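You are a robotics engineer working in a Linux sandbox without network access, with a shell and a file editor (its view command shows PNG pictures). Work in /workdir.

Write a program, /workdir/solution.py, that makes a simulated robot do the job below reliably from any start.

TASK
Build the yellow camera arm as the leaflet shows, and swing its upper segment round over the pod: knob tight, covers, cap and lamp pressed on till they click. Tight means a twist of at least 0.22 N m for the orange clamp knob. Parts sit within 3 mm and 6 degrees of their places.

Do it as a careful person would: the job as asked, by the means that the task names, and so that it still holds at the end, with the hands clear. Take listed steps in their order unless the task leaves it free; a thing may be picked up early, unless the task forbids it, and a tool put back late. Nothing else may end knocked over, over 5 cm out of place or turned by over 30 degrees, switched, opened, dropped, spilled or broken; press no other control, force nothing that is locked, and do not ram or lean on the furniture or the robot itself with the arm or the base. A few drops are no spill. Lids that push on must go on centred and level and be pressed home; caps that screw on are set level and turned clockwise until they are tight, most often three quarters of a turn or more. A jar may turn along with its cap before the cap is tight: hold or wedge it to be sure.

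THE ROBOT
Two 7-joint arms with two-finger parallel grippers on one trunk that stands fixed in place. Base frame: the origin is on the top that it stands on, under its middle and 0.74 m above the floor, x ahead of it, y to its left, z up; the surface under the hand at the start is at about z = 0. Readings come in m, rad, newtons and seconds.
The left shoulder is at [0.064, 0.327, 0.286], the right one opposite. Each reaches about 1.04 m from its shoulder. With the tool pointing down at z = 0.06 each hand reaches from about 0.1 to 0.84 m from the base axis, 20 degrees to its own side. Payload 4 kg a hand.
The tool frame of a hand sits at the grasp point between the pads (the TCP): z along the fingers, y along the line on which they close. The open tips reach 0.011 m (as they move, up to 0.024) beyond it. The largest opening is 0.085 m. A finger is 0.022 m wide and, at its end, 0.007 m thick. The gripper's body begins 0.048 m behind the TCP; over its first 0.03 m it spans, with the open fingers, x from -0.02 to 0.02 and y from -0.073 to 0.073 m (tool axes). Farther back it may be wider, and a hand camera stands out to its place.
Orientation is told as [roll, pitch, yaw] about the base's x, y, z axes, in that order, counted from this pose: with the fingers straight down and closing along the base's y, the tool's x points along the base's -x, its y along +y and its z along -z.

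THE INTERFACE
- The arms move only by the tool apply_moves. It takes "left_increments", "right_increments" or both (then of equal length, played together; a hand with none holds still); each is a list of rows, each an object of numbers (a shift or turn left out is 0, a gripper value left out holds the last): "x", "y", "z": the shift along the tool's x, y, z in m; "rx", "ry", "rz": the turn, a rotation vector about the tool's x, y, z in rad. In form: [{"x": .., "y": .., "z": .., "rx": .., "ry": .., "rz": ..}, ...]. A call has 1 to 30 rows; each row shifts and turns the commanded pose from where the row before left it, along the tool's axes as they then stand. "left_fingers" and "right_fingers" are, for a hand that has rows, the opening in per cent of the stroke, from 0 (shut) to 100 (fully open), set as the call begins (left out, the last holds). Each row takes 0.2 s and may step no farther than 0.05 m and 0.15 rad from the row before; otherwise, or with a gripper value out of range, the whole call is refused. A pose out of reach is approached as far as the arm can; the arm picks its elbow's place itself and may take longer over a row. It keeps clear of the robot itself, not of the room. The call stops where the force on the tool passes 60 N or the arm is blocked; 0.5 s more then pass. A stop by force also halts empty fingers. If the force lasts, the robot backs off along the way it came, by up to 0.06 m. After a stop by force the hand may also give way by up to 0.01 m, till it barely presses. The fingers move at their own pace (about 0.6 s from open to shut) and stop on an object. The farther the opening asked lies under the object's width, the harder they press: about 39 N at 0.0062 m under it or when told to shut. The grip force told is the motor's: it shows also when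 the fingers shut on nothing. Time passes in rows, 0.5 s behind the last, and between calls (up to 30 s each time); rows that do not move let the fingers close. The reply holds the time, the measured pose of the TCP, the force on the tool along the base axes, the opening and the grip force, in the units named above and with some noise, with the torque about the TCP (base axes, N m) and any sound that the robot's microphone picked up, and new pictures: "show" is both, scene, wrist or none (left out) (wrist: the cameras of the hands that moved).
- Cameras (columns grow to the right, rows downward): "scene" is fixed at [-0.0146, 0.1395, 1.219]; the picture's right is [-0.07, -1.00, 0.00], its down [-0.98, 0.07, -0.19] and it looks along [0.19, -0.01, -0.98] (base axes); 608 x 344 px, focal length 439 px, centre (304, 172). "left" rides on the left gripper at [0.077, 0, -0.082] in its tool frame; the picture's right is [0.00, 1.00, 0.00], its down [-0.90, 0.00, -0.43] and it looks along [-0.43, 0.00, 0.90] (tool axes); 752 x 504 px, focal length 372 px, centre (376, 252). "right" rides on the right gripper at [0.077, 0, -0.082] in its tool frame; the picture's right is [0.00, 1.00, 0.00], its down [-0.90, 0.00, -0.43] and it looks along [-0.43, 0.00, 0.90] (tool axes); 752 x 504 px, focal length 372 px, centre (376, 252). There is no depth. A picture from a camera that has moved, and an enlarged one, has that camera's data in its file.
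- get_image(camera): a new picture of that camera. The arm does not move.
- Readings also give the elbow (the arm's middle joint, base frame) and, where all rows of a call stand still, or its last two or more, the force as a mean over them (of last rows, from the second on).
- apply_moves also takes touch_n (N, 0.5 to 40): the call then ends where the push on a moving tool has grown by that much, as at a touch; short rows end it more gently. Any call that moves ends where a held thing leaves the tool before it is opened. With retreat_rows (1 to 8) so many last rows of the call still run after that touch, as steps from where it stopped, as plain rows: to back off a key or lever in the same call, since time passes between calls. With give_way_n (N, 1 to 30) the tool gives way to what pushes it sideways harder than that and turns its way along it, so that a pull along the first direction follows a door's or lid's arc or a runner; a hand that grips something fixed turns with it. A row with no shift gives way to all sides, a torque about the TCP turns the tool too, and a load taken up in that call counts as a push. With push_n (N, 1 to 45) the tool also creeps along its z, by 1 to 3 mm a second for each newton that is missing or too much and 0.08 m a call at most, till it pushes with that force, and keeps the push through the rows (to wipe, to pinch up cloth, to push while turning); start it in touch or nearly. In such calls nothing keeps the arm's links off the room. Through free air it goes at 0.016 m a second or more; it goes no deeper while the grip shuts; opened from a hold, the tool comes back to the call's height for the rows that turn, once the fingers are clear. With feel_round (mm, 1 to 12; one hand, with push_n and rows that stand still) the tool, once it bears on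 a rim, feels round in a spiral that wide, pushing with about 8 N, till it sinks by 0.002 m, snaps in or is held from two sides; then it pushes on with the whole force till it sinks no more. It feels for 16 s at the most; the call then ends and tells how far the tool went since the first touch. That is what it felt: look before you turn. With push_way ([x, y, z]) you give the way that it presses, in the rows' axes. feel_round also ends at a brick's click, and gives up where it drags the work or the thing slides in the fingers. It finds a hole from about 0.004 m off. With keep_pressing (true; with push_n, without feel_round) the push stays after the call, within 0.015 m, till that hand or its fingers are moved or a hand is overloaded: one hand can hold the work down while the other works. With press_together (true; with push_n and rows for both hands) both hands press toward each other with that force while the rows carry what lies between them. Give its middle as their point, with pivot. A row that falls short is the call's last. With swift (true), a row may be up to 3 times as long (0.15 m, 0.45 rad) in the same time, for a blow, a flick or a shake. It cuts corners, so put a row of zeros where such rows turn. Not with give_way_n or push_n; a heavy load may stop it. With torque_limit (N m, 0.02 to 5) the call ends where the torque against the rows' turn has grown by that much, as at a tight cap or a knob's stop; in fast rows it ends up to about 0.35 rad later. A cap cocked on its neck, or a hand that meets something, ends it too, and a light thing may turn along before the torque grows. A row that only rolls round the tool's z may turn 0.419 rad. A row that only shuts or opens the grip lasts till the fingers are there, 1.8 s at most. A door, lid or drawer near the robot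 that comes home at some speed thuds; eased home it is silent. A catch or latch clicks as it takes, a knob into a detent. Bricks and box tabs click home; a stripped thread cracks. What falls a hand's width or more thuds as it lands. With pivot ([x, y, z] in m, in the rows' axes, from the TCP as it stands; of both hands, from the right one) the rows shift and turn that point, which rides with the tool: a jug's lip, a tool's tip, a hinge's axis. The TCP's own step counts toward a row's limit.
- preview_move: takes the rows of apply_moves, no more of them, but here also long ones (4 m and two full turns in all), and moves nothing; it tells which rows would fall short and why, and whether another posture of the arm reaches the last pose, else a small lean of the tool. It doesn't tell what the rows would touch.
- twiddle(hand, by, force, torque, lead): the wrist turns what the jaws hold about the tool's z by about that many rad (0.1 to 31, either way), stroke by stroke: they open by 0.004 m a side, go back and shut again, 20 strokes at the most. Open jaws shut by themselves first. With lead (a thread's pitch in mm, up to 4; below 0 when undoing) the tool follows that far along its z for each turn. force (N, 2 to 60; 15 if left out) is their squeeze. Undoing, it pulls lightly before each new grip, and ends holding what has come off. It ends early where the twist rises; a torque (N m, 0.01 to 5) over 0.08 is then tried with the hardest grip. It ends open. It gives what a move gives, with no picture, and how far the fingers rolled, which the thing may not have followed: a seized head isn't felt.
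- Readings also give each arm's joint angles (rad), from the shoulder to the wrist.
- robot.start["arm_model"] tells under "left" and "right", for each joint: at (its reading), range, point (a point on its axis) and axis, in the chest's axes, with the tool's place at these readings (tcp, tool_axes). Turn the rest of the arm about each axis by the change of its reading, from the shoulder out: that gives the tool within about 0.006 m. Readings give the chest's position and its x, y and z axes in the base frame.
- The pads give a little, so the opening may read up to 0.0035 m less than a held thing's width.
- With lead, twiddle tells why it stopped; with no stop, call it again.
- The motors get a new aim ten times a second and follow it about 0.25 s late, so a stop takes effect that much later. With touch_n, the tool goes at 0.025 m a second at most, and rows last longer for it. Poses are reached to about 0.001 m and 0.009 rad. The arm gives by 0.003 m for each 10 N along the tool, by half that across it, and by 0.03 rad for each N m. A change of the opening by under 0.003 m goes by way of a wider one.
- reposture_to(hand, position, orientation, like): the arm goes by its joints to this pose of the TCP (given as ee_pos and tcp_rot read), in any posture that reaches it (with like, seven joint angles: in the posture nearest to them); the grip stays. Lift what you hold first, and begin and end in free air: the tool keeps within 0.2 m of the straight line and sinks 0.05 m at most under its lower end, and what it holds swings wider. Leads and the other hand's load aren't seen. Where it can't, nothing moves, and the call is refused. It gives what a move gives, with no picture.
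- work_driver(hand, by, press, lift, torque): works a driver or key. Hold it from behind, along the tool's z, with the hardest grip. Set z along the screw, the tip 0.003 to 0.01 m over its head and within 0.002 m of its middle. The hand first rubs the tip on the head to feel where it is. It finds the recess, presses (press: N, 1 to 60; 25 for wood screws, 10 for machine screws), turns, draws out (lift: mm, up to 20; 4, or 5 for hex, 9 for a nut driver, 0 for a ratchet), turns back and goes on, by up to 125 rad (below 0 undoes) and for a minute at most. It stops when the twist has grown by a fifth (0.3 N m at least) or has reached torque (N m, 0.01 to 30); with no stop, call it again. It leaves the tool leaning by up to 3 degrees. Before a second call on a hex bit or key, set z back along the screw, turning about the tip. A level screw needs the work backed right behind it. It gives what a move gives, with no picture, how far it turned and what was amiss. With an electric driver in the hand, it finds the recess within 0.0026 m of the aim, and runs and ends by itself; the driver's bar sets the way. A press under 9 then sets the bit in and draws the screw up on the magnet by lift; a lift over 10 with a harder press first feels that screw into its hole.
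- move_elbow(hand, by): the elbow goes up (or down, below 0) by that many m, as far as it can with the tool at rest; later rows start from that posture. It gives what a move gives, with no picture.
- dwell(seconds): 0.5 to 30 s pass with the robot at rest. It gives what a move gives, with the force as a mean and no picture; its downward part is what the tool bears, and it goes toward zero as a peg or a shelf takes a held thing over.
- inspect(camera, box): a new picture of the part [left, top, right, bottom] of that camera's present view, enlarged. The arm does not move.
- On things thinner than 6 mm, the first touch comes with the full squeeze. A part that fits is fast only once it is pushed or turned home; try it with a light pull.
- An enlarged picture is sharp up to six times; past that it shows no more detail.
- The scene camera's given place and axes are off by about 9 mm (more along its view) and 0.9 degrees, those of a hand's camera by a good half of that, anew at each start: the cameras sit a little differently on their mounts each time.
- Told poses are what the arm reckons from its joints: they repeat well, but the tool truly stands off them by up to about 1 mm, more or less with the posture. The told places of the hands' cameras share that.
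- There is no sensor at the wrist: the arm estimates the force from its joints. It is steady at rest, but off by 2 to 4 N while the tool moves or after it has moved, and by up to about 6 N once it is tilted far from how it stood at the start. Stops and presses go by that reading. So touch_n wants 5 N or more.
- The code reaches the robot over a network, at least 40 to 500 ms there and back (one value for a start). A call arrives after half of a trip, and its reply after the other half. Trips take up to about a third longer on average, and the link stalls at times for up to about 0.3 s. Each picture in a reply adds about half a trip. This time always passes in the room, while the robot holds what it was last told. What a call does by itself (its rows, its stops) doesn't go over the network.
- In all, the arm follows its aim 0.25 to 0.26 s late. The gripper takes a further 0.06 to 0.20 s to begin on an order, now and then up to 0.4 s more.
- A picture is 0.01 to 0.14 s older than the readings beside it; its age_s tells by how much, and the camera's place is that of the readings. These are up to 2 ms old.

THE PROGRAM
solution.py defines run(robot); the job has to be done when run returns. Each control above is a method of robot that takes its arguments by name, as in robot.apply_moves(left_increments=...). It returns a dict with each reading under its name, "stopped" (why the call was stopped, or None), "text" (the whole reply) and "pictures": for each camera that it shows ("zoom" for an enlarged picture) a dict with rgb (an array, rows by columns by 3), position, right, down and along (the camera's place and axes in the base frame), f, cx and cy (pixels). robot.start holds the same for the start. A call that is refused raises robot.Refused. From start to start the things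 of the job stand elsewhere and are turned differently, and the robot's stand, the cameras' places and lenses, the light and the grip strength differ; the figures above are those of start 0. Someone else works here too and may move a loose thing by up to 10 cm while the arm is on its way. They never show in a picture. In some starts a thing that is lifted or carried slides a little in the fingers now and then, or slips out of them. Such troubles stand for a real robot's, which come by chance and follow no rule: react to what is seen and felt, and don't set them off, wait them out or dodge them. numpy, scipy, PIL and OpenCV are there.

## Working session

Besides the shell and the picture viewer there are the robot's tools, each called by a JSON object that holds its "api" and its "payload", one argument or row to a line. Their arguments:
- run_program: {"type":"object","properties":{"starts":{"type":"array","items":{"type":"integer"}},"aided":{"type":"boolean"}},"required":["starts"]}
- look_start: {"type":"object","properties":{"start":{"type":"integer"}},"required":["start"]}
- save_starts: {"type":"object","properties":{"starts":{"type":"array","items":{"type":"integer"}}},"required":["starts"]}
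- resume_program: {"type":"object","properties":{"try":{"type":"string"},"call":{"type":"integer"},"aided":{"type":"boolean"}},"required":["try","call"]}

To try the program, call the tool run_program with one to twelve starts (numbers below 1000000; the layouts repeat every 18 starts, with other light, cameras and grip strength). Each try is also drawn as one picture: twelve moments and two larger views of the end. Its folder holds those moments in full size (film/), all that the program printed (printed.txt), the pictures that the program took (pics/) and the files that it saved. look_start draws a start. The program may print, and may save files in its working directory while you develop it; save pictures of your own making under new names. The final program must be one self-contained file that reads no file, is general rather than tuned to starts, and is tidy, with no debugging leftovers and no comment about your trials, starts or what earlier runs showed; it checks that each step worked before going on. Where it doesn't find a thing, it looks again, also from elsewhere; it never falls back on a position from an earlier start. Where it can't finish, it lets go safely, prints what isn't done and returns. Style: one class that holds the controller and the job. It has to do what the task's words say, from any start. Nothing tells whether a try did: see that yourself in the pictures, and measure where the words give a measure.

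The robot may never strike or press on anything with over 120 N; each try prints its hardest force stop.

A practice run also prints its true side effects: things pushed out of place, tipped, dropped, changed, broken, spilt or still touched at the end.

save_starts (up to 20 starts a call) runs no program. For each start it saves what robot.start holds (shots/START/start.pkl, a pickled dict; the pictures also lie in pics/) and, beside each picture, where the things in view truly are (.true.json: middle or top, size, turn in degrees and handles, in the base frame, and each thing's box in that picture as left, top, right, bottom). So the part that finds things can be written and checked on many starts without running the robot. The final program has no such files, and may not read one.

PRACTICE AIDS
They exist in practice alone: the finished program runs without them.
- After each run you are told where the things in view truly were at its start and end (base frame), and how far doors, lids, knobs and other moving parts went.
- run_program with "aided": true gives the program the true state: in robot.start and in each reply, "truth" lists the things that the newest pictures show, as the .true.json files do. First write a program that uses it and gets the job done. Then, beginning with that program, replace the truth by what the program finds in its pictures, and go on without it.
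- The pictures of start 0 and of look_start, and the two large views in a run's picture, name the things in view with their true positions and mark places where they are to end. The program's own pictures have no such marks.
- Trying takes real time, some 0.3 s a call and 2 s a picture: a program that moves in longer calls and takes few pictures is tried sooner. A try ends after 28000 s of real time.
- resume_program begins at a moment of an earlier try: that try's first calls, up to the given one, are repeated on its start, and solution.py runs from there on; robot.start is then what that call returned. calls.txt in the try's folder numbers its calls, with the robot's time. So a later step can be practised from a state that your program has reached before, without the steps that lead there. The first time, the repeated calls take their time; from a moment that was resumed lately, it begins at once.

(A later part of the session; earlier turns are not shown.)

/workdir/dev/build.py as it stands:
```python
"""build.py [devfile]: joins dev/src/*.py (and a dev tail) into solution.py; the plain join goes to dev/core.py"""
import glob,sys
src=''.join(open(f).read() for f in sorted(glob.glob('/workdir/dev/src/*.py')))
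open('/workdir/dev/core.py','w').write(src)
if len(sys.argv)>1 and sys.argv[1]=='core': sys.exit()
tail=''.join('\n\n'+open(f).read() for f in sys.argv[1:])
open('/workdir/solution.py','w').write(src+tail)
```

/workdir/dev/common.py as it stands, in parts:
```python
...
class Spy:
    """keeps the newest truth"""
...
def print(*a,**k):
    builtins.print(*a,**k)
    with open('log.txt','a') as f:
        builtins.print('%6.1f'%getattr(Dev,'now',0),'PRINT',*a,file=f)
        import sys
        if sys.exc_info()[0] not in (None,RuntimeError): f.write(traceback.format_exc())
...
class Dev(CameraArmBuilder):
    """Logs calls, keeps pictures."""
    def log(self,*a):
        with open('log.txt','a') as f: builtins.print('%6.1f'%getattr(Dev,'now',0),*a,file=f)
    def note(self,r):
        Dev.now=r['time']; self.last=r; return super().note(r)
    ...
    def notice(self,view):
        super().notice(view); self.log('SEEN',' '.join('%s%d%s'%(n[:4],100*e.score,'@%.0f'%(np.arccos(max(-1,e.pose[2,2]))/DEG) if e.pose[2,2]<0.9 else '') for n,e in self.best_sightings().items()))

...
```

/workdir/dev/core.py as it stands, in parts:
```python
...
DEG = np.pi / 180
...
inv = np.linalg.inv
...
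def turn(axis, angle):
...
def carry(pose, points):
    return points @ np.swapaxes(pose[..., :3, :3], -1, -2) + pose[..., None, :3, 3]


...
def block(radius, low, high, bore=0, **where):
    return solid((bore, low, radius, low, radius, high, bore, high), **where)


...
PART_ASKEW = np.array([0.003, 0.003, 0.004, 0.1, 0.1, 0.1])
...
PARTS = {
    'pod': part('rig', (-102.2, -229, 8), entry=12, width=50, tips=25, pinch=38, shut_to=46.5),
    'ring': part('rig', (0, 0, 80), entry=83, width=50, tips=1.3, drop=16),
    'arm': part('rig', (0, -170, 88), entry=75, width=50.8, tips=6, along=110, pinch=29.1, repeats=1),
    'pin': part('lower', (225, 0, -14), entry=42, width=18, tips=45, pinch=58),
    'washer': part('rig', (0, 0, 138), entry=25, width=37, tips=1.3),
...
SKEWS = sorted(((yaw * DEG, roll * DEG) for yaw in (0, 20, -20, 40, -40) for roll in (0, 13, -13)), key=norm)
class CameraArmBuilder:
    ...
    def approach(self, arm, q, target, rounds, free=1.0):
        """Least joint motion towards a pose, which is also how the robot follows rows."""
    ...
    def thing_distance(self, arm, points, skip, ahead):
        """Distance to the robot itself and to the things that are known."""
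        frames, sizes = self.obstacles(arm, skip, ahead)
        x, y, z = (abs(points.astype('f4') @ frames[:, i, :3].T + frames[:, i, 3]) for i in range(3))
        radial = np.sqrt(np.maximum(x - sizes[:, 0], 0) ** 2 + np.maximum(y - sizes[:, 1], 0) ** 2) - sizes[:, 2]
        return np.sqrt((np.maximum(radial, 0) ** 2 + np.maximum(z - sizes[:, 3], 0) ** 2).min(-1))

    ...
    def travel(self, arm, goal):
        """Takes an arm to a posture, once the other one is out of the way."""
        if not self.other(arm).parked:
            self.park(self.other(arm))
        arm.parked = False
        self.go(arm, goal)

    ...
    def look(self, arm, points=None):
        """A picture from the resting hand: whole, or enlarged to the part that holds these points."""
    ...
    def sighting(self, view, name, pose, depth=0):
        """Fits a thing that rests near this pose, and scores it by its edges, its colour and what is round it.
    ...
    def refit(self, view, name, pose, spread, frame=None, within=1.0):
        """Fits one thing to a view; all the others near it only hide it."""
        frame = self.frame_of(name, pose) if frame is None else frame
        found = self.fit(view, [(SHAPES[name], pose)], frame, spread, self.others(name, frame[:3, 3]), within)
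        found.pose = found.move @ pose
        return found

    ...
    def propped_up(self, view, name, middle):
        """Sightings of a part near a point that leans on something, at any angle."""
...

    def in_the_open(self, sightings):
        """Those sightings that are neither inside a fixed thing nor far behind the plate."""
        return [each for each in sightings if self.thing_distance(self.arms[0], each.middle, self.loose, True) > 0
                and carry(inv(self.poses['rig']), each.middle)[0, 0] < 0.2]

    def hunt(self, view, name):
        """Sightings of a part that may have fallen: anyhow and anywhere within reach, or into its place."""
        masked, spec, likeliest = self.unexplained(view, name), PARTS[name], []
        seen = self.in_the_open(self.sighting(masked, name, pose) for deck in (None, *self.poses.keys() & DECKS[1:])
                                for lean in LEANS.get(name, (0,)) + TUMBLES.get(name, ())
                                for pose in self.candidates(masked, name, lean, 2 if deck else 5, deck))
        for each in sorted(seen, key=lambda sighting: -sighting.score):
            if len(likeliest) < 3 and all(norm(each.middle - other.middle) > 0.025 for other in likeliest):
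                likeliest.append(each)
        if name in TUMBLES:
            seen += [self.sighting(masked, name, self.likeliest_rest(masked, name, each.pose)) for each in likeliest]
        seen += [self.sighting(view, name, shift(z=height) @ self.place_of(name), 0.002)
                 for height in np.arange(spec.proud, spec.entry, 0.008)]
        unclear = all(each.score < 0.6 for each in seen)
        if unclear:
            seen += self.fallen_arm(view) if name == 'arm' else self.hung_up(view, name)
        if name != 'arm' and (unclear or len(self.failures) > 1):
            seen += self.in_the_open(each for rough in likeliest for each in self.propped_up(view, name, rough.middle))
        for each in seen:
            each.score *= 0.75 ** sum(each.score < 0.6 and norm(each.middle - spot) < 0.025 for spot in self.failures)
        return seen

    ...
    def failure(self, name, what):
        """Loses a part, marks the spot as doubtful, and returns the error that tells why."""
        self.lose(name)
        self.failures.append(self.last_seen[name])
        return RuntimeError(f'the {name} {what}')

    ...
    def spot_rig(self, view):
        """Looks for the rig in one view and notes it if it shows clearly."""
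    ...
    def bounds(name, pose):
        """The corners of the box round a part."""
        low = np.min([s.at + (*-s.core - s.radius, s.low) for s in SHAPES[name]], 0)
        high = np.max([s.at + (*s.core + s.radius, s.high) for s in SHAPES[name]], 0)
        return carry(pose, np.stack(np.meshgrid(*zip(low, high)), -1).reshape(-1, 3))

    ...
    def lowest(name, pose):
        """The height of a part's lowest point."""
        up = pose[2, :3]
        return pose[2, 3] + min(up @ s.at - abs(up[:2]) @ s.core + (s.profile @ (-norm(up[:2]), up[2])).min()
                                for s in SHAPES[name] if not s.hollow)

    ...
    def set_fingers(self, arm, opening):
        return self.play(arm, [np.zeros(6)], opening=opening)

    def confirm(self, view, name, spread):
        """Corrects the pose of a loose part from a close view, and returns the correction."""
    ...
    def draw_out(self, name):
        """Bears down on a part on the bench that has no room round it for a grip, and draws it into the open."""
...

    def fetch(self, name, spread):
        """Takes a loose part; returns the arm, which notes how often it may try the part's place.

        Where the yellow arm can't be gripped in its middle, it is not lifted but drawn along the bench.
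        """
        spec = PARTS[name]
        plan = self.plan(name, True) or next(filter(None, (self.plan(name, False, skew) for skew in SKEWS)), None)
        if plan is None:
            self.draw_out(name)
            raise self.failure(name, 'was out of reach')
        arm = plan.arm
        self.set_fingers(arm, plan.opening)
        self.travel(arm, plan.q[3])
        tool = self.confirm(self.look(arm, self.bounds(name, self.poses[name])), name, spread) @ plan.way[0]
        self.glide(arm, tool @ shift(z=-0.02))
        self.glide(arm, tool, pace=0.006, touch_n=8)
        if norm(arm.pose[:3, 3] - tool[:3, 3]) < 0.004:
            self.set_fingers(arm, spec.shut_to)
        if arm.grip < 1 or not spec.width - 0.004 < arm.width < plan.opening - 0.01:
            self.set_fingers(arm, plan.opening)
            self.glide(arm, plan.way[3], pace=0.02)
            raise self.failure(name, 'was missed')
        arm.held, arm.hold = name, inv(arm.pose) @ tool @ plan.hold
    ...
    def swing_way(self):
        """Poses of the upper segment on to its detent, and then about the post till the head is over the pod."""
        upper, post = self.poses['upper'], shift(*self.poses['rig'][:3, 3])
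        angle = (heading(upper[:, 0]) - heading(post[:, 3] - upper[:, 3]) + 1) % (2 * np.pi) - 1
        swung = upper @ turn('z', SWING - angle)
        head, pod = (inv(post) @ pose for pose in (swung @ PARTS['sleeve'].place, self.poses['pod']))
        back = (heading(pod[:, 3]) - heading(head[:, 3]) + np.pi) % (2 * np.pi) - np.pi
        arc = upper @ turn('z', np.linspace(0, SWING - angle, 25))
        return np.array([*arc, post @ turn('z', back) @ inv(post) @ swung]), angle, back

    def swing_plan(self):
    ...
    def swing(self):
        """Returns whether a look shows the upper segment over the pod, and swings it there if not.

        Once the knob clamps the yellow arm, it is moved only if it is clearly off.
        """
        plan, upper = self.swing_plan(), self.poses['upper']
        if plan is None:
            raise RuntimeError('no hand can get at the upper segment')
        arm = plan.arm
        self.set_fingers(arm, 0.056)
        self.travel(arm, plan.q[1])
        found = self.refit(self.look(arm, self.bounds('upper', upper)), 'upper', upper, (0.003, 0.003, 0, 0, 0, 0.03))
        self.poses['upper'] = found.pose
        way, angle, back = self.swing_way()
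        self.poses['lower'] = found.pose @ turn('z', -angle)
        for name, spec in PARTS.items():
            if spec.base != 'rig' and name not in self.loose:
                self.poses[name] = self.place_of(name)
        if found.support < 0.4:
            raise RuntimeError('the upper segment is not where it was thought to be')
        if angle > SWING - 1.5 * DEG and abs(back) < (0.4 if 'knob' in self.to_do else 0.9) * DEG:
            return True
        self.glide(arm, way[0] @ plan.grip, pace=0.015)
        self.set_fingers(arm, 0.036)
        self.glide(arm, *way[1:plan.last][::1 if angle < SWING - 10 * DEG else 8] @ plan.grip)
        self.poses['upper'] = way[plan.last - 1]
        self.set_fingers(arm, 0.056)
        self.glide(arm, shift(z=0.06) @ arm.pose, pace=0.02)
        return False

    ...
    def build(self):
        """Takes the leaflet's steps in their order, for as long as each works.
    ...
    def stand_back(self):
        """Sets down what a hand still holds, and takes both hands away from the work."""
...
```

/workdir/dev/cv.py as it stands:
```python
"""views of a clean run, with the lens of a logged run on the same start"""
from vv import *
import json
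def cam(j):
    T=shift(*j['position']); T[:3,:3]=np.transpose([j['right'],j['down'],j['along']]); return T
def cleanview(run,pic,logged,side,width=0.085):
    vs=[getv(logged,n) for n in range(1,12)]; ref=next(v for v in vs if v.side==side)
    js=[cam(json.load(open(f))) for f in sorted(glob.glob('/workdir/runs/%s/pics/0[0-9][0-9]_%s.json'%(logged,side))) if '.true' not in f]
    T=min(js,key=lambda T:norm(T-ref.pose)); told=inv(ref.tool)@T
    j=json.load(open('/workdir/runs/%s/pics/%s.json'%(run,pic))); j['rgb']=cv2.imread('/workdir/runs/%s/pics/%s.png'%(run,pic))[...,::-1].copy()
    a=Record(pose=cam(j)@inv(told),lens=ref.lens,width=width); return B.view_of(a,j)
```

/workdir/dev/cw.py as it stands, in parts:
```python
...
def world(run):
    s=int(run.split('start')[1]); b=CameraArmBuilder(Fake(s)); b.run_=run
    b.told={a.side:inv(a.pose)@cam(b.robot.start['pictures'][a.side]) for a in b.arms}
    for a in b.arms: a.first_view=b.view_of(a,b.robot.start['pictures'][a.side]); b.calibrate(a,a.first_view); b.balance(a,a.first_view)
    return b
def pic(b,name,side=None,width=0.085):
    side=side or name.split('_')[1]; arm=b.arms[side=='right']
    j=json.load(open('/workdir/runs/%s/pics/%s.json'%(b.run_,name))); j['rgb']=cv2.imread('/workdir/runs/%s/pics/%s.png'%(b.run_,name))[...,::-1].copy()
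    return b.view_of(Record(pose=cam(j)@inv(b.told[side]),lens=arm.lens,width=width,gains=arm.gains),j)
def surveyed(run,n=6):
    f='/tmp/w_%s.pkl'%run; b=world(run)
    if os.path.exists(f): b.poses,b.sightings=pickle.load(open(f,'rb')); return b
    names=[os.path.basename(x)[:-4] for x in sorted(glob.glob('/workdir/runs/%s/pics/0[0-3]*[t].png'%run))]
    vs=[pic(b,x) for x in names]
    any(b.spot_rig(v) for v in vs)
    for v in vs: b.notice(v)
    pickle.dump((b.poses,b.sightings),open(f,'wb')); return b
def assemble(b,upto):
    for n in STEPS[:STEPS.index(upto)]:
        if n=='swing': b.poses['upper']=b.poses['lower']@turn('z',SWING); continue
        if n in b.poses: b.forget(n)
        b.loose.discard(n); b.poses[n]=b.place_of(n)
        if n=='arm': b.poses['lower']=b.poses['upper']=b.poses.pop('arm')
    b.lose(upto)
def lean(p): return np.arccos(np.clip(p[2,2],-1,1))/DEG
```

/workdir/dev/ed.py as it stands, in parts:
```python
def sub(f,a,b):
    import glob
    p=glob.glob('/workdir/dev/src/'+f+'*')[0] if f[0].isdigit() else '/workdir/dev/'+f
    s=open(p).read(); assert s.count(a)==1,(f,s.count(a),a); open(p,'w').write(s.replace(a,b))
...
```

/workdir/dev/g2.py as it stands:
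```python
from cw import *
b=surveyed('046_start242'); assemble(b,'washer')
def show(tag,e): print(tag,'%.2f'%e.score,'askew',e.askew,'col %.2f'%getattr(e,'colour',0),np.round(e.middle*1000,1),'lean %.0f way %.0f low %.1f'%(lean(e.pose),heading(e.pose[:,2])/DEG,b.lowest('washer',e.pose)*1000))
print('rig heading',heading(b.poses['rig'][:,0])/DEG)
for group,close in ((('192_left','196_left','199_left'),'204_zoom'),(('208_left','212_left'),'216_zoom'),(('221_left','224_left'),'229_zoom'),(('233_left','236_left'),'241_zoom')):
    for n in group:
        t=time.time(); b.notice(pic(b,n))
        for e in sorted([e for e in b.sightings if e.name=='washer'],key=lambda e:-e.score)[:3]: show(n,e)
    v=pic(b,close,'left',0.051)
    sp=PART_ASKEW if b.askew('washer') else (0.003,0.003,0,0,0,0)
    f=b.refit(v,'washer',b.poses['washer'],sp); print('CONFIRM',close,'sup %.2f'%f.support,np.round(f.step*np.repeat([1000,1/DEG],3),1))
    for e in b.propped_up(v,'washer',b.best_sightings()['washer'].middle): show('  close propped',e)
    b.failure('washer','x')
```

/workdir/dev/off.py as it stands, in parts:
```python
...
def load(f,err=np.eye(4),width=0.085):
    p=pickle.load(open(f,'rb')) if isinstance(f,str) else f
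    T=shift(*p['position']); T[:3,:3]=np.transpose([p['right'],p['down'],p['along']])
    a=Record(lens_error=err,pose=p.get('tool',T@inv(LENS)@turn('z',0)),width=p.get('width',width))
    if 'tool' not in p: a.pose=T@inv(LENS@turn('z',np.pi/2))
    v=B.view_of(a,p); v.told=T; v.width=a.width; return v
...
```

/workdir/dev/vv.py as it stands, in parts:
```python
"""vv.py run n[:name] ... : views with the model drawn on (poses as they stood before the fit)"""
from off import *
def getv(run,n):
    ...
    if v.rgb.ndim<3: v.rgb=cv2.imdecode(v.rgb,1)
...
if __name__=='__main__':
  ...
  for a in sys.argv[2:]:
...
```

View /workdir/dev/t.png

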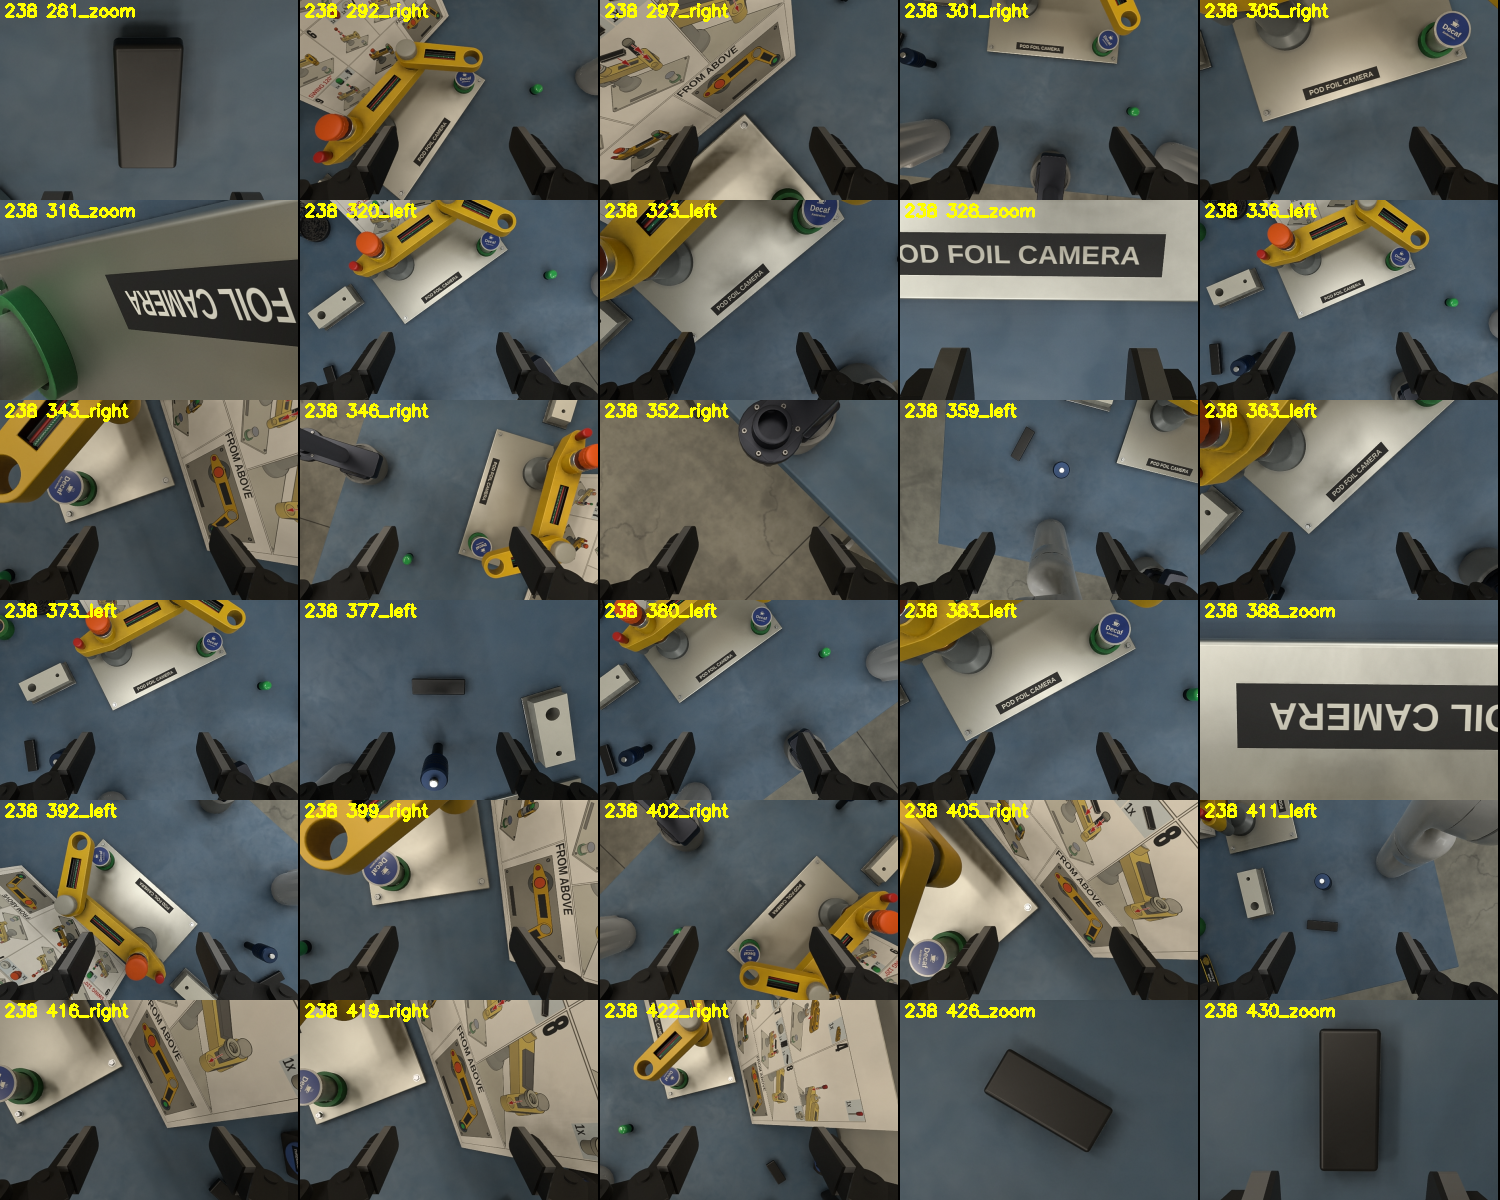

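```bash
cd /workdir/dev; sed -n 1,82p src/20_shapes.py; cat > g3.py <<'EOF'
from cw import *
import sys
b=surveyed('046_start238'); assemble(b,'short')
R=inv(b.poses['rig'])
def show(tag,e): print(tag,'%.2f'%e.score,'askew',e.askew,'col %.2f'%getattr(e,'colour',0),np.round(carry(R,e.middle)[0]*1000,1),'lean %.0f low %.1f'%(lean(e.pose),b.lowest('short',e.pose)*1000),flush=True)
for n in sys.argv[1:]:
    t=time.time(); seen=b.hunt(pic(b,n),'short')
    for e in sorted(seen,key=lambda e:-e.score)[:3]: show(n,e)
    print('  %.1f s'%(time.time()-t))
EOF
(timeout 200 python3 g3.py 292_right 301_right 305_right 320_left 323_left > /tmp/a.txt &  sleep 25; timeout 200 python3 g3.py 363_left 380_left 383_left 422_right 419_right > /tmp/b.txt; wait); cat /tmp/a.txt /tmp/b.txt
```

```text
FINGER = [block(4.7, 0.15, 1.65, at=(0, 18.75), core=(6.3, 14.05)),
          block(4.7, 1.65, 6.75, at=(0, 18.75), core=(6.3, 14.05)),
          block(0.3, 6.75, 13.5, at=(0, 21.4), core=(7, 15))]

# The two segments of the yellow arm both count from the foot of its elbow, with x along the segment.
LOWER = [block(25.6, 0, 27.8, at=(85, 0), core=(85, 0)),
         block(20.3, 0, 27.8, at=(197.5, 0), core=(27.5, 0), taper=-0.19),
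         block(20.6, 27.8, 49.6, at=(170, 0)), block(22.5, 27.8, 37), block(12.2, -1, 51, at=(170, 0), hollow=True),
         block(4.3, -1, 29, at=(225, 0), hollow=True), block(0.3, 20.5, 28, at=(85, 0), core=(40.15, 9.1), hollow=True)]
UPPER = [block(21.9, 37, 58.2, at=(59, 0), core=(59, 0), taper=-0.019), block(7.35, 58.2, 64),
         block(14.5, 36, 59, at=(118, 0), hollow=True), block(0.3, 51, 58.4, at=(60, 0), core=(28.1, 9.1), hollow=True)]
SHAPES = {
    'rig': [block(0.5, 0, 8, at=(-47.5, -95), core=(96, 178.2)), block(0.3, 8, 8.2, at=(-122, -60), core=(9.4, 64.5)),
            solid((20.5, 8, 28, 8, 28, 20, 22, 20, 20.5, 18.5), at=(-102.2, -229)),
            solid((0, 8, 43.8, 8, 43.8, 18, 30.2, 30.5, 0, 30.5)), solid((0, 30.5, 30.2, 30.5, 27.8, 80, 0, 80)),
            solid((0, 80, 12, 80, 12, 135.6, 10.1, 137.5, 0, 137.5)),
            solid((0, 137.5, 3.8, 137.5, 3.8, 161.8, 2.8, 162.8, 0, 162.8)),
            solid((4.3, 64.5, 15, 64.5, 15, 87.3, 5.8, 87.3, 4.3, 85.8), at=(0, 55)),
            block(0.5, 65, 80, at=(0, 36), core=(10.5, 10.5))],
    'holder': [block(0.5, 0, 4, core=(67.5, 33.5)), block(0.5, 4, 26, core=(61.5, 25.5)),
               block(11, 6, 27, at=(-34, 0), hollow=True), block(5, 6, 27, at=(41, 0), hollow=True)],
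    'arm': LOWER + UPPER, 'lower': LOWER, 'upper': UPPER,
    'pod': [solid((0, 0, 18.4, 0, 21.2, 36.5, 23.2, 37, 23.2, 43.2, 25.4, 43.2, 25.4, 44.6, 0, 44.6)),
            block(22.7, 44.6, 44.8)],
    'ring': [solid((12.6, 0, 25.85, 0, 25.85, 7.7, 13.5, 7.7, 12.6, 6.8))],
    'washer': [solid((4.4, 0, 19.85, 0, 19.85, 7.7, 5.3, 7.7, 4.4, 6.8))],
    'pin': [solid((0, 0, 2.5, 0, 3.8, 2.5, 3.8, 42, 7.5, 42, 7.5, 46.5, 9, 48.5,
                   9, 61, 8.6, 62.5, 7.5, 63.6, 6, 64, 0, 64))],
    'knob': [block(12.1, 0, 10), block(19.85, 10, 19.8),
             solid((0, 19.8, 19.4, 19.8, 19.4, 22.3, 18.85, 24.5, 17.3, 26.2, 15.2, 26.8, 0, 26.8))],
    'cap': [solid((0, 7, 9.3, 7, 9.3, 0, 18, 0, 18, 11, 17.6, 12.7, 16.4, 13.9, 14.8, 14.4, 0, 14.4))],
    'short': [block(0.5, 0, 5.2, core=(26.9, 7.8)), block(1.5, 5.2, 12.3, core=(29, 11.3))],
    'long': [block(0.5, 0, 5.2, core=(38.9, 7.8)), block(1.5, 5.2, 12.3, core=(41, 11.3))],
    'sleeve': [solid((10.3, 0, 13.9, 0, 13.9, 22, 20.05, 22, 20.05, 29.6, 11.8, 29.6, 10.3, 28.1))],
    'camera': [block(10, 0, 46), solid((0, 46, 17.5, 46, 19.05, 47.5, 19.05, 79.7, 17.1, 81.7, 0, 81.7)),
               solid((0, 81.7, 6.05, 81.7, 6.05, 86.7, 5.05, 87.7, 0, 87.7))],
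    'lamp': [block(12, 0, 7.5), solid((0, 7.5, 12, 7.5, 12, 20, 11.3, 23, 9.3, 25.1, 6.6, 25.9, 0, 25.9))],
}
# For each colour the ranges of hue, saturation and value, and the least share of a thing that has it.
COLOURS = {name: Record(ranges=np.reshape(figures[:6], (3, 2)).T, share=figures[6]) for names, figures in (
    ('mat', (195, 225, 0.095, 0.27, 0.2, 1, 1)), ('rig holder washer sleeve', (-60, 300, 0, 0.09, 0.55, 2, 0.7)),
    ('cap', (-60, 300, 0, 0.09, 0.5, 0.92, 0.85)), ('short long', (-60, 300, 0, 0.09, 0.15, 0.68, 0.7)),
    ('ring', (30, 43, 0.25, 1, 0.3, 2, 0.5)), ('arm', (43, 58, 0.22, 1, 0.3, 2, 0.5)),
    ('pin', (-15, 10, 0.2, 1, 0.3, 2, 0.28)), ('knob', (11, 29, 0.25, 1, 0.3, 2, 0.5)),
    ('lamp', (125, 165, 0.18, 1, 0.3, 2, 0.45)), ('pod', (222, 240, 0.11, 1, 0.3, 2, 0.25)),
    ('camera', (207, 223, 0.23, 0.6, 0.2, 0.8, 0.3))) for name in names.split()}
# The mat's colour in a balanced picture; a camera's gains act on pixel values with the offset of the sRGB curve.
MAT_COLOUR = np.array([59, 73, 87], 'f4') / 255
SRGB_OFFSET = 0.055
# The angles from upright at which things rest on the bench, and those at which they may after a fall.
LEANS = {'pin': (84,), 'camera': (0, 90)}
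TUMBLES = {'pod': (81, 180), 'knob': (52, 87, 180), 'cap': (91, 180), 'short': (180,), 'long': (180,),
           'sleeve': (74, 180), 'lamp': (93, 180), 'ring': (90,), 'washer': (90,)}
DISCS = ('ring', 'washer')
# A flat part that is let go on its edge at this angle tips over the right way up.
TIPPING = dict.fromkeys((*DISCS, 'cap', 'short', 'long'), (70,))
# The doubt about the six motions of the yellow arm, and of a small part, that has come to rest askew.
ARM_ASKEW = np.array([0.002, 0.002, 0.005, 0.06, 0.03, 0.01])
PART_ASKEW = np.array([0.003, 0.003, 0.004, 0.1, 0.1, 0.1])
# The corners of the mat in front of the leaflet, less a margin, in the rig's frame.
MAT = np.array([(-0.45, -0.68), (0.03, 0.48)])
# Spots round the rig to look at, and a grid over the bench beside and behind the leaflet's front.
SURVEY = np.array([(0, 0.27, 0), (-0.25, 0.25, 0), (-0.22, -0.1, 0), (-0.25, -0.45, 0), (0, -0.5, 0)])
CELL = 0.004
REAR = np.stack(np.meshgrid(np.arange(-0.1, 0.3, CELL), np.arange(-0.9, 0.7, CELL), 0, indexing='ij'), -1)[:, :, 0]
DECKS = ('rig', 'lower', 'upper')


def part(base, place, entry, width, tips, along=0, pinch=None, repeats=24, proud=0, drop=0, shut_to=0):
    """Where a part goes on its base and how it is held, from figures in mm.

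    `entry` is the height above its place at which it starts to engage. The pads close across `width` with
    their tips at the height `tips`, or round the height `pinch` when the part lies on its side. `repeats`
    tells in how many turns about its axis it fits. It stands `proud` of its place till it is pressed or screwed
    home, or is let go `drop` above it. The fingers are told the opening `shut_to`, which spares a frail part.
    """
    return Record(base=base, place=shift(*np.array(place) * MM), entry=entry * MM, width=width * MM, tips=tips * MM,
                  along=along * MM, pinch=(pinch or tips + 4) * MM, proud=proud * MM, drop=drop * MM,
                  shut_to=shut_to * MM, oblong=repeats < 3, turns=turn('z', np.arange(repeats) * 2 * np.pi / repeats))


292_right 0.27 askew False col 0.74 [  73.7 -312.9    6.2] lean 0 low 0.0
292_right 0.26 askew True col 0.80 [  74.7 -299.1    8.3] lean 26 low -1.6
292_right 0.25 askew False col 0.74 [  76.9 -313.9    6.2] lean 180 low 0.0
  10.3 s
301_right 0.17 askew True col 0.96 [-476.3   56.6   11.8] lean 36 low 1.3
301_right 0.14 askew True col 0.90 [-473.5   51.3   14.6] lean 101 low 0.8
301_right 0.04 askew True col 0.37 [-465.4   38.6   27.7] lean 101 low -4.0
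  3.3 s
305_right 0.56 askew True col 0.97 [-126.6  -72.6   21.3] lean 85 low 7.9
305_right 0.54 askew True col 1.00 [-126.6  -42.9   22. ] lean 85 low 8.9
305_right 0.33 askew True col 1.00 [-124.1  -76.7   17. ] lean 103 low 2.9
  16.2 s
320_left 0.53 askew True col 0.91 [-125.3  -79.2   22.3] lean 87 low 9.2
320_left 0.47 askew True col 0.86 [-126.   -88.    39.1] lean 84 low 8.3
320_left 0.38 askew True col 1.00 [-121.1  -83.8   19.1] lean 115 low 4.4
  13.2 s
323_left 0.61 askew True col 1.00 [-117.2  -90.6   37.1] lean 90 low 5.8
323_left 0.56 askew True col 1.00 [-116.2  -45.4   21.5] lean 86 low 8.6
323_left 0.54 askew True col 1.00 [-116.2  -86.8   24.4] lean 93 low 11.2
  14.8 s
363_left 0.57 askew True col 1.00 [-116.8  -68.    21.5] lean 87 low 8.7
363_left 0.54 askew True col 1.00 [-116.7  -42.1   22.2] lean 87 low 8.7
363_left 0.51 askew True col 1.00 [-117.8  -36.4   36.7] lean 89 low 5.5
  14.8 s
380_left 0.63 askew True col 1.00 [-125.4  -77.6   22.8] lean 60 low 11.1
380_left 0.61 askew True col 0.98 [-122.6  -75.4   23. ] lean 108 low 8.2
380_left 0.61 askew True col 1.00 [-129.3  -79.4   36. ] lean 67 low 7.4
  9.3 s
383_left 0.60 askew True col 1.00 [-124.9  -43.4   22.2] lean 87 low 9.3
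383_left 0.60 askew True col 1.00 [-125.1  -47.    24. ] lean 93 low 10.3
383_left 0.59 askew True col 0.99 [-125.1  -71.    24.5] lean 93 low 10.9
  14.7 s
422_right 0.90 askew False col 1.00 [  96.9 -540.4    6.2] lean 0 low 0.0
422_right 0.88 askew False col 1.00 [  96.9 -540.4    6.1] lean 0 low -0.0
422_right 0.56 askew False col 1.00 [  97.  -543.     6.2] lean 180 low -0.0
  1.3 s
419_right 0.39 askew False col 1.00 [  86.9 -294.7    6.2] lean 0 low 0.0
419_right 0.36 askew False col 1.00 [  86.8 -294.6    6.1] lean 0 low 0.0
419_right 0.35 askew False col 1.00 [  85.9 -319.4    6.2] lean 0 low 0.0
  13.1 s
```

```bash
cd /workdir; cmp solution.py /tmp/solution_044.py && echo same; diff -r dev/src /tmp/src_044 && echo src same; cd dev; cat ed.py; ls -t *.py | head -20; grep -ln "propped_up\|\.hunt(" *.py
```

```text
same
src same
def sub(f,a,b):
    import glob
    p=glob.glob('/workdir/dev/src/'+f+'*')[0] if f[0].isdigit() else '/workdir/dev/'+f
    s=open(p).read(); assert s.count(a)==1,(f,s.count(a),a); open(p,'w').write(s.replace(a,b))
def between(f,a,b,new):
    import glob
    p=glob.glob('/workdir/dev/src/'+f+'*')[0]; s=open(p).read(); i=s.index(a); j=s.index(b,i) if b else len(s); open(p,'w').write(s[:i]+new+s[j:])
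g3.py
g2.py
g1.py
core.py
sh2.py
common.py
vv.py
cw.py
t_r.py
t_p.py
w1.py
l2.py
cv.py
b1.py
l1.py
r1.py
sheet.py
t_a.py
e8.py
f4.py
common.py
core.py
d3.py
f2.py
g2.py
g3.py
w1.py
```

```bash
cd /workdir/dev; cat w1.py | head -40; python3 - <<'EOF'
from ed import *
sub('50',"""            seen += self.in_the_open(each for rough in likeliest for each in self.propped_up(view, name, rough.middle))
""","""            seen += self.in_the_open(each for near in likeliest for each in self.propped_up(masked, name, near.middle))
""")
EOF
python3 build.py core
(timeout 200 python3 g3.py 305_right 320_left 323_left 380_left 383_left > /tmp/a.txt &  timeout 200 python3 g2.py > /tmp/b.txt; wait); cat /tmp/a.txt; grep -v "close" /tmp/b.txt
```

```text
from cv import *
B.__dict__.update(pickle.load(open('/workdir/runs/029_start207/state148.pkl','rb')))
for a in B.arms: a.rest=None
B.lose('washer'); B.failures=[]; ims=[]
for pic in sys.argv[1:]:
    v=cleanview('028_start207',pic,'029_start207',pic[4:]); t=time.time()
    s=sorted(B.hunt(v,'washer'),key=lambda e:-e.score)[:3]
    print(pic,'%.0fs'%(time.time()-t),[(round(e.score,2),(e.middle*1000).round().tolist(),round(np.arccos(e.pose[2,2])/DEG),round(heading(e.pose[:,2])/DEG)) for e in s])
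    P=shift(0.157,-0.105,0.0199)@turn('z',21*DEG)@turn('y',np.pi/2)@shift(z=-0.004); px=B.pixels(v,P[None,:3,3])[0].astype(int)
    c=v.rgb[max(px[1]-45,0):px[1]+45,max(px[0]-45,0):px[0]+45]
    if c.size: ims.append(cv2.resize((255*(c/255.)**0.75).astype('u1'),(360,360),interpolation=cv2.INTER_CUBIC))
sheet(ims,4,(360,360))
305_right 0.44 askew True col 1.00 [-126.3  -42.5   20.2] lean 84 low 6.2
305_right 0.34 askew True col 0.97 [-121.2  -72.1   21.5] lean 84 low 8.3
305_right 0.31 askew True col 1.00 [-128.   -64.4   38.7] lean 83 low 7.7
  16.3 s
320_left 0.34 askew True col 0.92 [-125.3  -78.9   22.1] lean 86 low 9.0
320_left 0.32 askew True col 0.85 [-125.2  -84.3   20.8] lean 104 low 6.5
320_left 0.19 askew True col 0.71 [-129.   -86.4   38.4] lean 90 low 7.2
  13.0 s
323_left 0.47 askew True col 1.00 [-116.9  -82.9   22.4] lean 83 low 9.3
323_left 0.43 askew True col 1.00 [-116.9  -45.1   21.1] lean 84 low 6.9
323_left 0.40 askew True col 1.00 [-119.9  -92.1   39. ] lean 95 low 7.0
  14.4 s
380_left 0.45 askew True col 0.93 [-127.4  -80.7   38.6] lean 108 low 6.8
380_left 0.44 askew True col 0.93 [-132.3  -95.1   36.8] lean 72 low 6.0
380_left 0.43 askew True col 0.95 [-131.7  -79.4   34.9] lean 72 low 5.5
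  8.4 s
383_left 0.47 askew True col 1.00 [-124.8  -43.3   22. ] lean 86 low 9.1
383_left 0.46 askew True col 0.97 [-124.7  -69.7   21.6] lean 86 low 8.3
383_left 0.45 askew True col 0.98 [-124.9  -75.8   23.6] lean 86 low 9.4
  14.4 s
rig heading 0.03213044970956276
192_left 0.38 askew True col 1.00 [303.4  94.1  11.9] lean 18 way -1 low 2.1
192_left 0.36 askew True col 1.00 [303.4  94.2  11.8] lean 18 way 4 low 2.0
192_left 0.35 askew False col 1.00 [302.1  93.3   3.8] lean 0 way 0 low 0.0
196_left 0.51 askew True col 1.00 [301.4  94.3  10. ] lean 10 way -90 low 2.7
196_left 0.51 askew True col 1.00 [301.6  94.4  10.5] lean 14 way -128 low 2.0
196_left 0.47 askew False col 1.00 [301.7  94.    3.8] lean 0 way 0 low 0.0
199_left 0.53 askew True col 1.00 [302.   93.9  10.9] lean 8 way -102 low 4.2
199_left 0.53 askew True col 1.00 [301.6  93.5  13.2] lean 4 way -29 low 8.0
199_left 0.51 askew True col 1.00 [301.4  94.3  10. ] lean 10 way -90 low 2.7
CONFIRM 204_zoom sup 0.27 [-1.3 -0.6 -2.7 11.6 -4.7 -0.1]
208_left 0.35 askew False col 1.00 [302.4  91.5   3.8] lean 0 way 0 low 0.0
208_left 0.34 askew False col 1.00 [302.5  91.4   3.8] lean 0 way 0 low 0.0
208_left 0.31 askew True col 1.00 [302.2  92.3  12.8] lean 15 way -130 low 3.8
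212_left 0.35 askew True col 1.00 [303.1  92.1  16.7] lean 22 way -178 low 5.7
212_left 0.35 askew False col 1.00 [302.4  91.5   3.8] lean 0 way 0 low 0.0
212_left 0.35 askew True col 1.00 [302.9  92.2  14.2] lean 19 way -179 low 4.0
CONFIRM 216_zoom sup 0.82 [ 0.7 -1.9 -5.6  0.8 -0.8 -0. ]
221_left 0.27 askew False col 1.00 [302.9  92.2   3.8] lean 0 way 0 low 0.0
221_left 0.26 askew False col 1.00 [302.9  92.3   3.8] lean 0 way 0 low 0.0
221_left 0.23 askew True col 1.00 [302.5  92.7  13.3] lean 16 way -127 low 4.1
224_left 0.27 askew False col 1.00 [302.9  92.2   3.8] lean 0 way 0 low 0.0
224_left 0.26 askew True col 1.00 [302.6  93.6  13.6] lean 19 way -174 low 3.5
224_left 0.26 askew False col 1.00 [302.9  92.3   3.8] lean 0 way 0 low 0.0
CONFIRM 229_zoom sup 0.23 [-2.4  1.3  0.   0.   0.   0. ]
233_left 0.29 askew False col 1.00 [ 462.1 -277.1    3.8] lean 0 way 0 low 0.0
233_left 0.28 askew False col 1.00 [ 461.5 -274.6    3.8] lean 0 way 0 low 0.0
233_left 0.28 askew True col 1.00 [ 537.6 -221.    11.6] lean 22 way -1 low 0.5
236_left 0.29 askew False col 1.00 [ 462.1 -277.1    3.8] lean 0 way 0 low 0.0
236_left 0.28 askew False col 1.00 [ 461.5 -274.6    3.8] lean 0 way 0 low 0.0
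236_left 0.28 askew True col 1.00 [ 537.6 -221.    11.6] lean 22 way -1 low 0.5
CONFIRM 241_zoom sup 0.00 [0. 0. 0. 0. 0. 0.]
```

```bash
cd /workdir/dev; cp /tmp/src_044/*.py src/; python3 - <<'EOF'
from ed import *
sub('50','''    def in_the_open(self, sightings):
        """Those sightings that are neither inside a fixed thing nor far behind the plate."""
        return [each for each in sightings if self.thing_distance(self.arms[0], each.middle, self.loose, True) > 0
                and carry(inv(self.poses['rig']), each.middle)[0, 0] < 0.2]
''','''    def is_label(self, sighting):
        """Whether a sighting is the plate's black label, which looks like a cover on its edge."""
        offset = carry(inv(self.poses['rig']), sighting.middle)[0] - LABEL.at
        return sighting.askew and PARTS[sighting.name].oblong and np.all(abs(offset[:2]) < LABEL.core + 0.005)

    def in_the_open(self, sightings):
        """Those sightings that are neither inside a fixed thing, nor far behind the plate, nor its label."""
        return [each for each in sightings if self.thing_distance(self.arms[0], each.middle, self.loose, True) > 0
                and carry(inv(self.poses['rig']), each.middle)[0, 0] < 0.2 and not self.is_label(each)]
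''')
sub('20','''SHAPES = {
    'rig': [block(0.5, 0, 8, at=(-47.5, -95), core=(96, 178.2)), block(0.3, 8, 8.2, at=(-122, -60), core=(9.4, 64.5)),
''','''LABEL = block(0.3, 8, 8.2, at=(-122, -60), core=(9.4, 64.5))
SHAPES = {
    'rig': [block(0.5, 0, 8, at=(-47.5, -95), core=(96, 178.2)), LABEL,
''')
sub('60','''    def fetch(self, name, spread):
        """Takes a loose part; returns the arm, which notes how often it may try the part's place.

        Where the yellow arm can't be gripped in its middle, it is not lifted but drawn along the bench.
        """
        spec = PARTS[name]
        plan = self.plan(name, True) or next(filter(None, (self.plan(name, False, skew) for skew in SKEWS)), None)
        if plan is None:
            self.draw_out(name)
            raise self.failure(name, 'was out of reach')
        arm = plan.arm
        self.set_fingers(arm, plan.opening)
        self.travel(arm, plan.q[3])
        tool = self.confirm(self.look(arm, self.bounds(name, self.poses[name])), name, spread) @ plan.way[0]
''','''    def approach(self, name):
        """Plans how to take a part, and brings the open hand near it; returns the plan and a close view."""
        plan = self.plan(name, True) or next(filter(None, (self.plan(name, False, skew) for skew in SKEWS)), None)
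        if plan is None:
            self.draw_out(name)
            raise self.failure(name, 'was out of reach')
        self.set_fingers(plan.arm, plan.opening)
        self.travel(plan.arm, plan.q[3])
        return plan, self.look(plan.arm, self.bounds(name, self.poses[name]))

    def correct_lean(self, view, name, spread):
        """Tries all leans for a small part whose pose suits a close view poorly; returns whether one suits it well."""
        pose = self.poses[name]
        if name == 'arm' or name not in self.last_seen or self.refit(view, name, pose, spread).support > 0.45:
            return False
        seen = self.in_the_open(self.propped_up(view, name, self.bounds(name, pose).mean(0)))
        seen = [each for each in seen if each.score > 0.45]
        if seen:
            self.poses[name] = max(seen, key=lambda sighting: sighting.score).pose
        return bool(seen)

    def fetch(self, name, spread):
        """Takes a loose part; returns the arm, which notes how often it may try the part's place.

        Where the yellow arm can't be gripped in its middle, it is not lifted but drawn along the bench.
        """
        plan, view = self.approach(name)
        if self.correct_lean(view, name, spread):
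            (plan, view), spread = self.approach(name), PART_ASKEW / 2
        arm, spec = plan.arm, PARTS[name]
        tool = self.confirm(view, name, spread) @ plan.way[0]
''')
sub('70','''        """Poses of the upper segment on to its detent, and then about the post till the head is over the pod."""
''','''        """Poses of the upper segment on to its detent, and then about the post till the head is over the pod.

        Against the clamp the hand has to go farther, by as much as it gives.
        """
''')
sub('70','''        return np.array([*arc, post @ turn('z', back) @ inv(post) @ swung]), angle, back
''','''        give = 0 if 'knob' in self.to_do else np.clip(back, -0.7 * DEG, 0.7 * DEG)
        return np.array([*arc, post @ turn('z', back + give) @ inv(post) @ swung]), angle, back
''')
sub('70',"(0.4 if 'knob' in self.to_do else 0.9) * DEG","(0.4 if 'knob' in self.to_do else 0.7) * DEG")
EOF
python3 build.py core; awk 'length>120' core.py
sed -i 's/^    for e in b.propped_up(v.*$/    t=time.time(); r=b.correct_lean(v,"washer",sp); print("   CORRECT",r,"lean %.0f way %.0f"%(lean(b.poses["washer"]),heading(b.poses["washer"][:,2])\/DEG),"%.1f s"%(time.time()-t))/' g2.py
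(timeout 200 python3 g3.py 305_right 320_left 323_left 380_left 383_left > /tmp/a.txt 2>&1 &  timeout 200 python3 g2.py > /tmp/b.txt 2>&1; wait); cat /tmp/a.txt; grep  "CO\|Error\|line" /tmp/b.txt; cat t_r.py
```

```text
305_right 0.12 askew False col 0.57 [-132.3  -67.7   14.1] lean 0 low 8.0
305_right 0.12 askew False col 0.56 [-132.2  -67.2   14.1] lean 0 low 8.0
305_right 0.11 askew False col 0.60 [-132.   -30.8   14.1] lean 0 low 8.0
  15.4 s
320_left 0.17 askew False col 0.33 [ -49.3 -201.2  150.1] lean 0 low 144.0
320_left 0.13 askew False col 0.54 [-130.7  -81.8   14.1] lean 0 low 8.0
320_left 0.09 askew False col 0.36 [-139.   -82.5   14.1] lean 0 low 8.0
  13.0 s
323_left 0.16 askew False col 0.92 [-124.   -30.1   14.2] lean 180 low 8.0
323_left 0.11 askew False col 0.59 [ -2.8 -73.6  14.1] lean 0 low 8.0
323_left 0.10 askew False col 0.62 [ -7.2 -76.2  14.2] lean 180 low 8.0
  14.6 s
380_left 0.18 askew False col 0.78 [-118.8  -85.6   14.2] lean 180 low 8.0
380_left 0.15 askew False col 0.57 [-114.3  -92.2   14.1] lean 0 low 8.0
380_left 0.10 askew False col 0.36 [-141.7  -76.7   14.1] lean 0 low 8.0
  9.0 s
383_left 0.21 askew False col 0.80 [-117.1  -71.3   14.2] lean 180 low 8.0
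383_left 0.20 askew False col 0.80 [-117.   -71.5   14.2] lean 180 low 8.0
383_left 0.19 askew False col 0.82 [-117.2  -92.8   14.2] lean 180 low 8.0
  14.7 s
CONFIRM 204_zoom sup 0.22 [-1.6 -0.6 -3.  11.4 -4.7 -1.6]
   CORRECT True lean 21 way 180 5.7 s
CONFIRM 216_zoom sup 0.30 [-0.3  1.8 -2.4 -1.  -1.1  0.2]
   CORRECT True lean 21 way 180 6.5 s
CONFIRM 229_zoom sup 0.31 [ 0.2  1.6 -1.8 -0.2  3.2  0. ]
   CORRECT True lean 21 way -180 6.2 s
CONFIRM 241_zoom sup 0.34 [ 0.7 -1.7 -1.2  1.5 -4.9 -6.2]
   CORRECT True lean 21 way 180 6.3 s
def run(robot):
    b=resumed(robot,[('041_start221',151)],1)
    try: b.build(); print('left',b.to_do)
    except Exception as e:
        print('FAILED',repr(e)); b.log(traceback.format_exc())
```

```bash
cd /workdir/dev; sed -n 150,170p ../runs/046_start242/calls.txt | tr '\n' ';'; echo; grep -n "def __init__" -A32 src/30_motion.py; grep -n "def note" -A32 src/30_motion.py
```

```text
150 291.8 s apply_moves;151 293.2 s apply_moves;152 294.8 s apply_moves;153 297.2 s apply_moves;154 298.6 s apply_moves;155 301.0 s apply_moves;156 302.4 s apply_moves;157 303.7 s dwell;158 304.0 s get_image;159 312.9 s apply_moves;160 314.2 s dwell;161 314.5 s get_image;162 322.4 s apply_moves;163 323.7 s dwell;164 323.9 s get_image;165 331.8 s apply_moves;166 334.0 s apply_moves;167 335.2 s dwell;168 335.5 s inspect;169 338.1 s apply_moves;170 339.3 s apply_moves;
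6:    def __init__(self, robot):
7-        self.robot = robot
8-        self.troubles = (RuntimeError, ValueError, LookupError, cv2.error, robot.Refused)
9-        self.arms = [self.describe_arm(side) for side in ('left', 'right')]
10-        self.to_do = list(STEPS)
11-        self.poses = {}
12-        self.loose = {*PARTS, 'holder'}
13-        self.sightings = []
14-        self.last_seen = {}
15-        self.failures = []
16-        self.heard = ''
17-        self.fallen = set()
18-        self.troubled = False
19-        self.bare = REAR[..., 0] < 0.055
20-        self.clutter = np.zeros(self.bare.shape)
21-        self.random = np.random.default_rng(0)
22-        self.note(robot.start)
23-
24-    # ---- Talking to the robot
25-
26-    def note(self, reply):
27-        for arm in self.arms:
28-            arm.q = np.array(reply[arm.side + '_joint angles'])
29-            arm.width, arm.grip = reply[arm.side + '_width'], reply[arm.side + '_gripper_force']
30-            arm.pose = shift(*reply[arm.side + '_ee_pos'])
31-            arm.pose[:3, :3] = Rotation.from_euler('xyz', reply[arm.side + '_tcp_rot']).as_matrix() * (-1, 1, -1)
32-        return reply
33-
34-    def call(self, control, **arguments):
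35-        """Runs a control, and gives up the step where a part has left the fingers."""
36-        reply = self.note(getattr(self.robot, control)(**arguments))
37-        self.heard += str(reply.get('heard', ''))
38-        for arm in self.arms:
26:    def note(self, reply):
27-        for arm in self.arms:
28-            arm.q = np.array(reply[arm.side + '_joint angles'])
29-            arm.width, arm.grip = reply[arm.side + '_width'], reply[arm.side + '_gripper_force']
30-            arm.pose = shift(*reply[arm.side + '_ee_pos'])
31-            arm.pose[:3, :3] = Rotation.from_euler('xyz', reply[arm.side + '_tcp_rot']).as_matrix() * (-1, 1, -1)
32-        return reply
33-
34-    def call(self, control, **arguments):
35-        """Runs a control, and gives up the step where a part has left the fingers."""
36-        reply = self.note(getattr(self.robot, control)(**arguments))
37-        self.heard += str(reply.get('heard', ''))
38-        for arm in self.arms:
39-            if arm.held and (arm.grip < 1 or arm.width < PARTS[arm.held].width - 0.007):
40-                name, arm.held = arm.held, None
41-                self.poses[name] = arm.pose @ arm.hold
42-                self.fallen.add(name)
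43-                self.lose(name)
44-                self.set_fingers(arm, PARTS[name].width + 0.01)
45-                raise RuntimeError(f'the {name} slipped out of the fingers')
46-        return reply
47-
48-    def play(self, arm, steps, opening=None, **options):
49-        """Plays rows of six numbers; ends early where the robot stops a call."""
50-        rows = [dict(zip(('x', 'y', 'z', 'rx', 'ry', 'rz'), map(float, step))) for step in steps]
51-        if opening is not None:
52-            options[arm.side + '_fingers'] = float(np.clip(100 * opening / FULLY_OPEN, 0, 100))
53-        for first in range(0, len(rows), 30):
54-            reply = self.call('apply_moves', **{arm.side + '_increments': rows[first:first + 30]}, **options)
55-            if reply['stopped']:
56-                break
57-        return reply
58-
```

```bash
cd /workdir/dev; cat > g4.py <<'EOF'
from cw import *
import sys
run,call,upto,todo=sys.argv[1],int(sys.argv[2]),sys.argv[3],sys.argv[4].split(',')
b=world(run)
names=[os.path.basename(x)[:-4] for x in sorted(glob.glob('/workdir/runs/%s/pics/0[0-3]*[t].png'%run))]
vs=[pic(b,x) for x in names]
any(b.spot_rig(v) for v in vs)
for v in vs: b.notice(v)
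assemble(b,upto); b.to_do=todo
if upto=='long':
    del b.last_seen['long']
    for v in vs: b.notice(v)
d={k:v for k,v in vars(b).items() if k not in('robot','last','troubles','told','run_')}
d['arms']=[Record(**{**vars(a),'first_view':Record(f=a.first_view.f,centre=a.first_view.centre,rgb=np.zeros((504,752,0)))}) for a in b.arms]
pickle.dump(d,open('/tmp/st_%s.pkl'%run,'wb')); print(sorted(b.poses),b.loose)
EOF
python3 g4.py 046_start242 155 washer washer & python3 g4.py 046_start243 276 long swing; wait
cat > t_q.py <<'EOF'
def run(robot):
    d=pickle.load(open('/tmp/st_046_start%d.pkl'%(242 if robot.start['time']<500 else 243),'rb'))
    b=Dev.__new__(Dev); b.__dict__.update(d); b.robot=Spy(robot); b.troubles=(RuntimeError,ValueError,robot.Refused); b.note(robot.start); b.failures=[]
    try: b.build(); print('left',b.to_do)
    except Exception as e:
        print('FAILED',repr(e)); b.log(traceback.format_exc())
    b.stand_back()
EOF
python3 build.py common.py t_q.py
```

```text
['camera', 'cap', 'holder', 'knob', 'lamp', 'long', 'lower', 'pin', 'pod', 'rig', 'ring', 'short', 'sleeve', 'upper'] {'lamp', 'holder', 'knob', 'cap', 'washer', 'sleeve', 'camera', 'short', 'long'}
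['camera', 'cap', 'holder', 'knob', 'lamp', 'long', 'lower', 'pin', 'pod', 'rig', 'ring', 'short', 'sleeve', 'upper', 'washer'] {'camera', 'holder', 'long', 'sleeve', 'lamp'}
```

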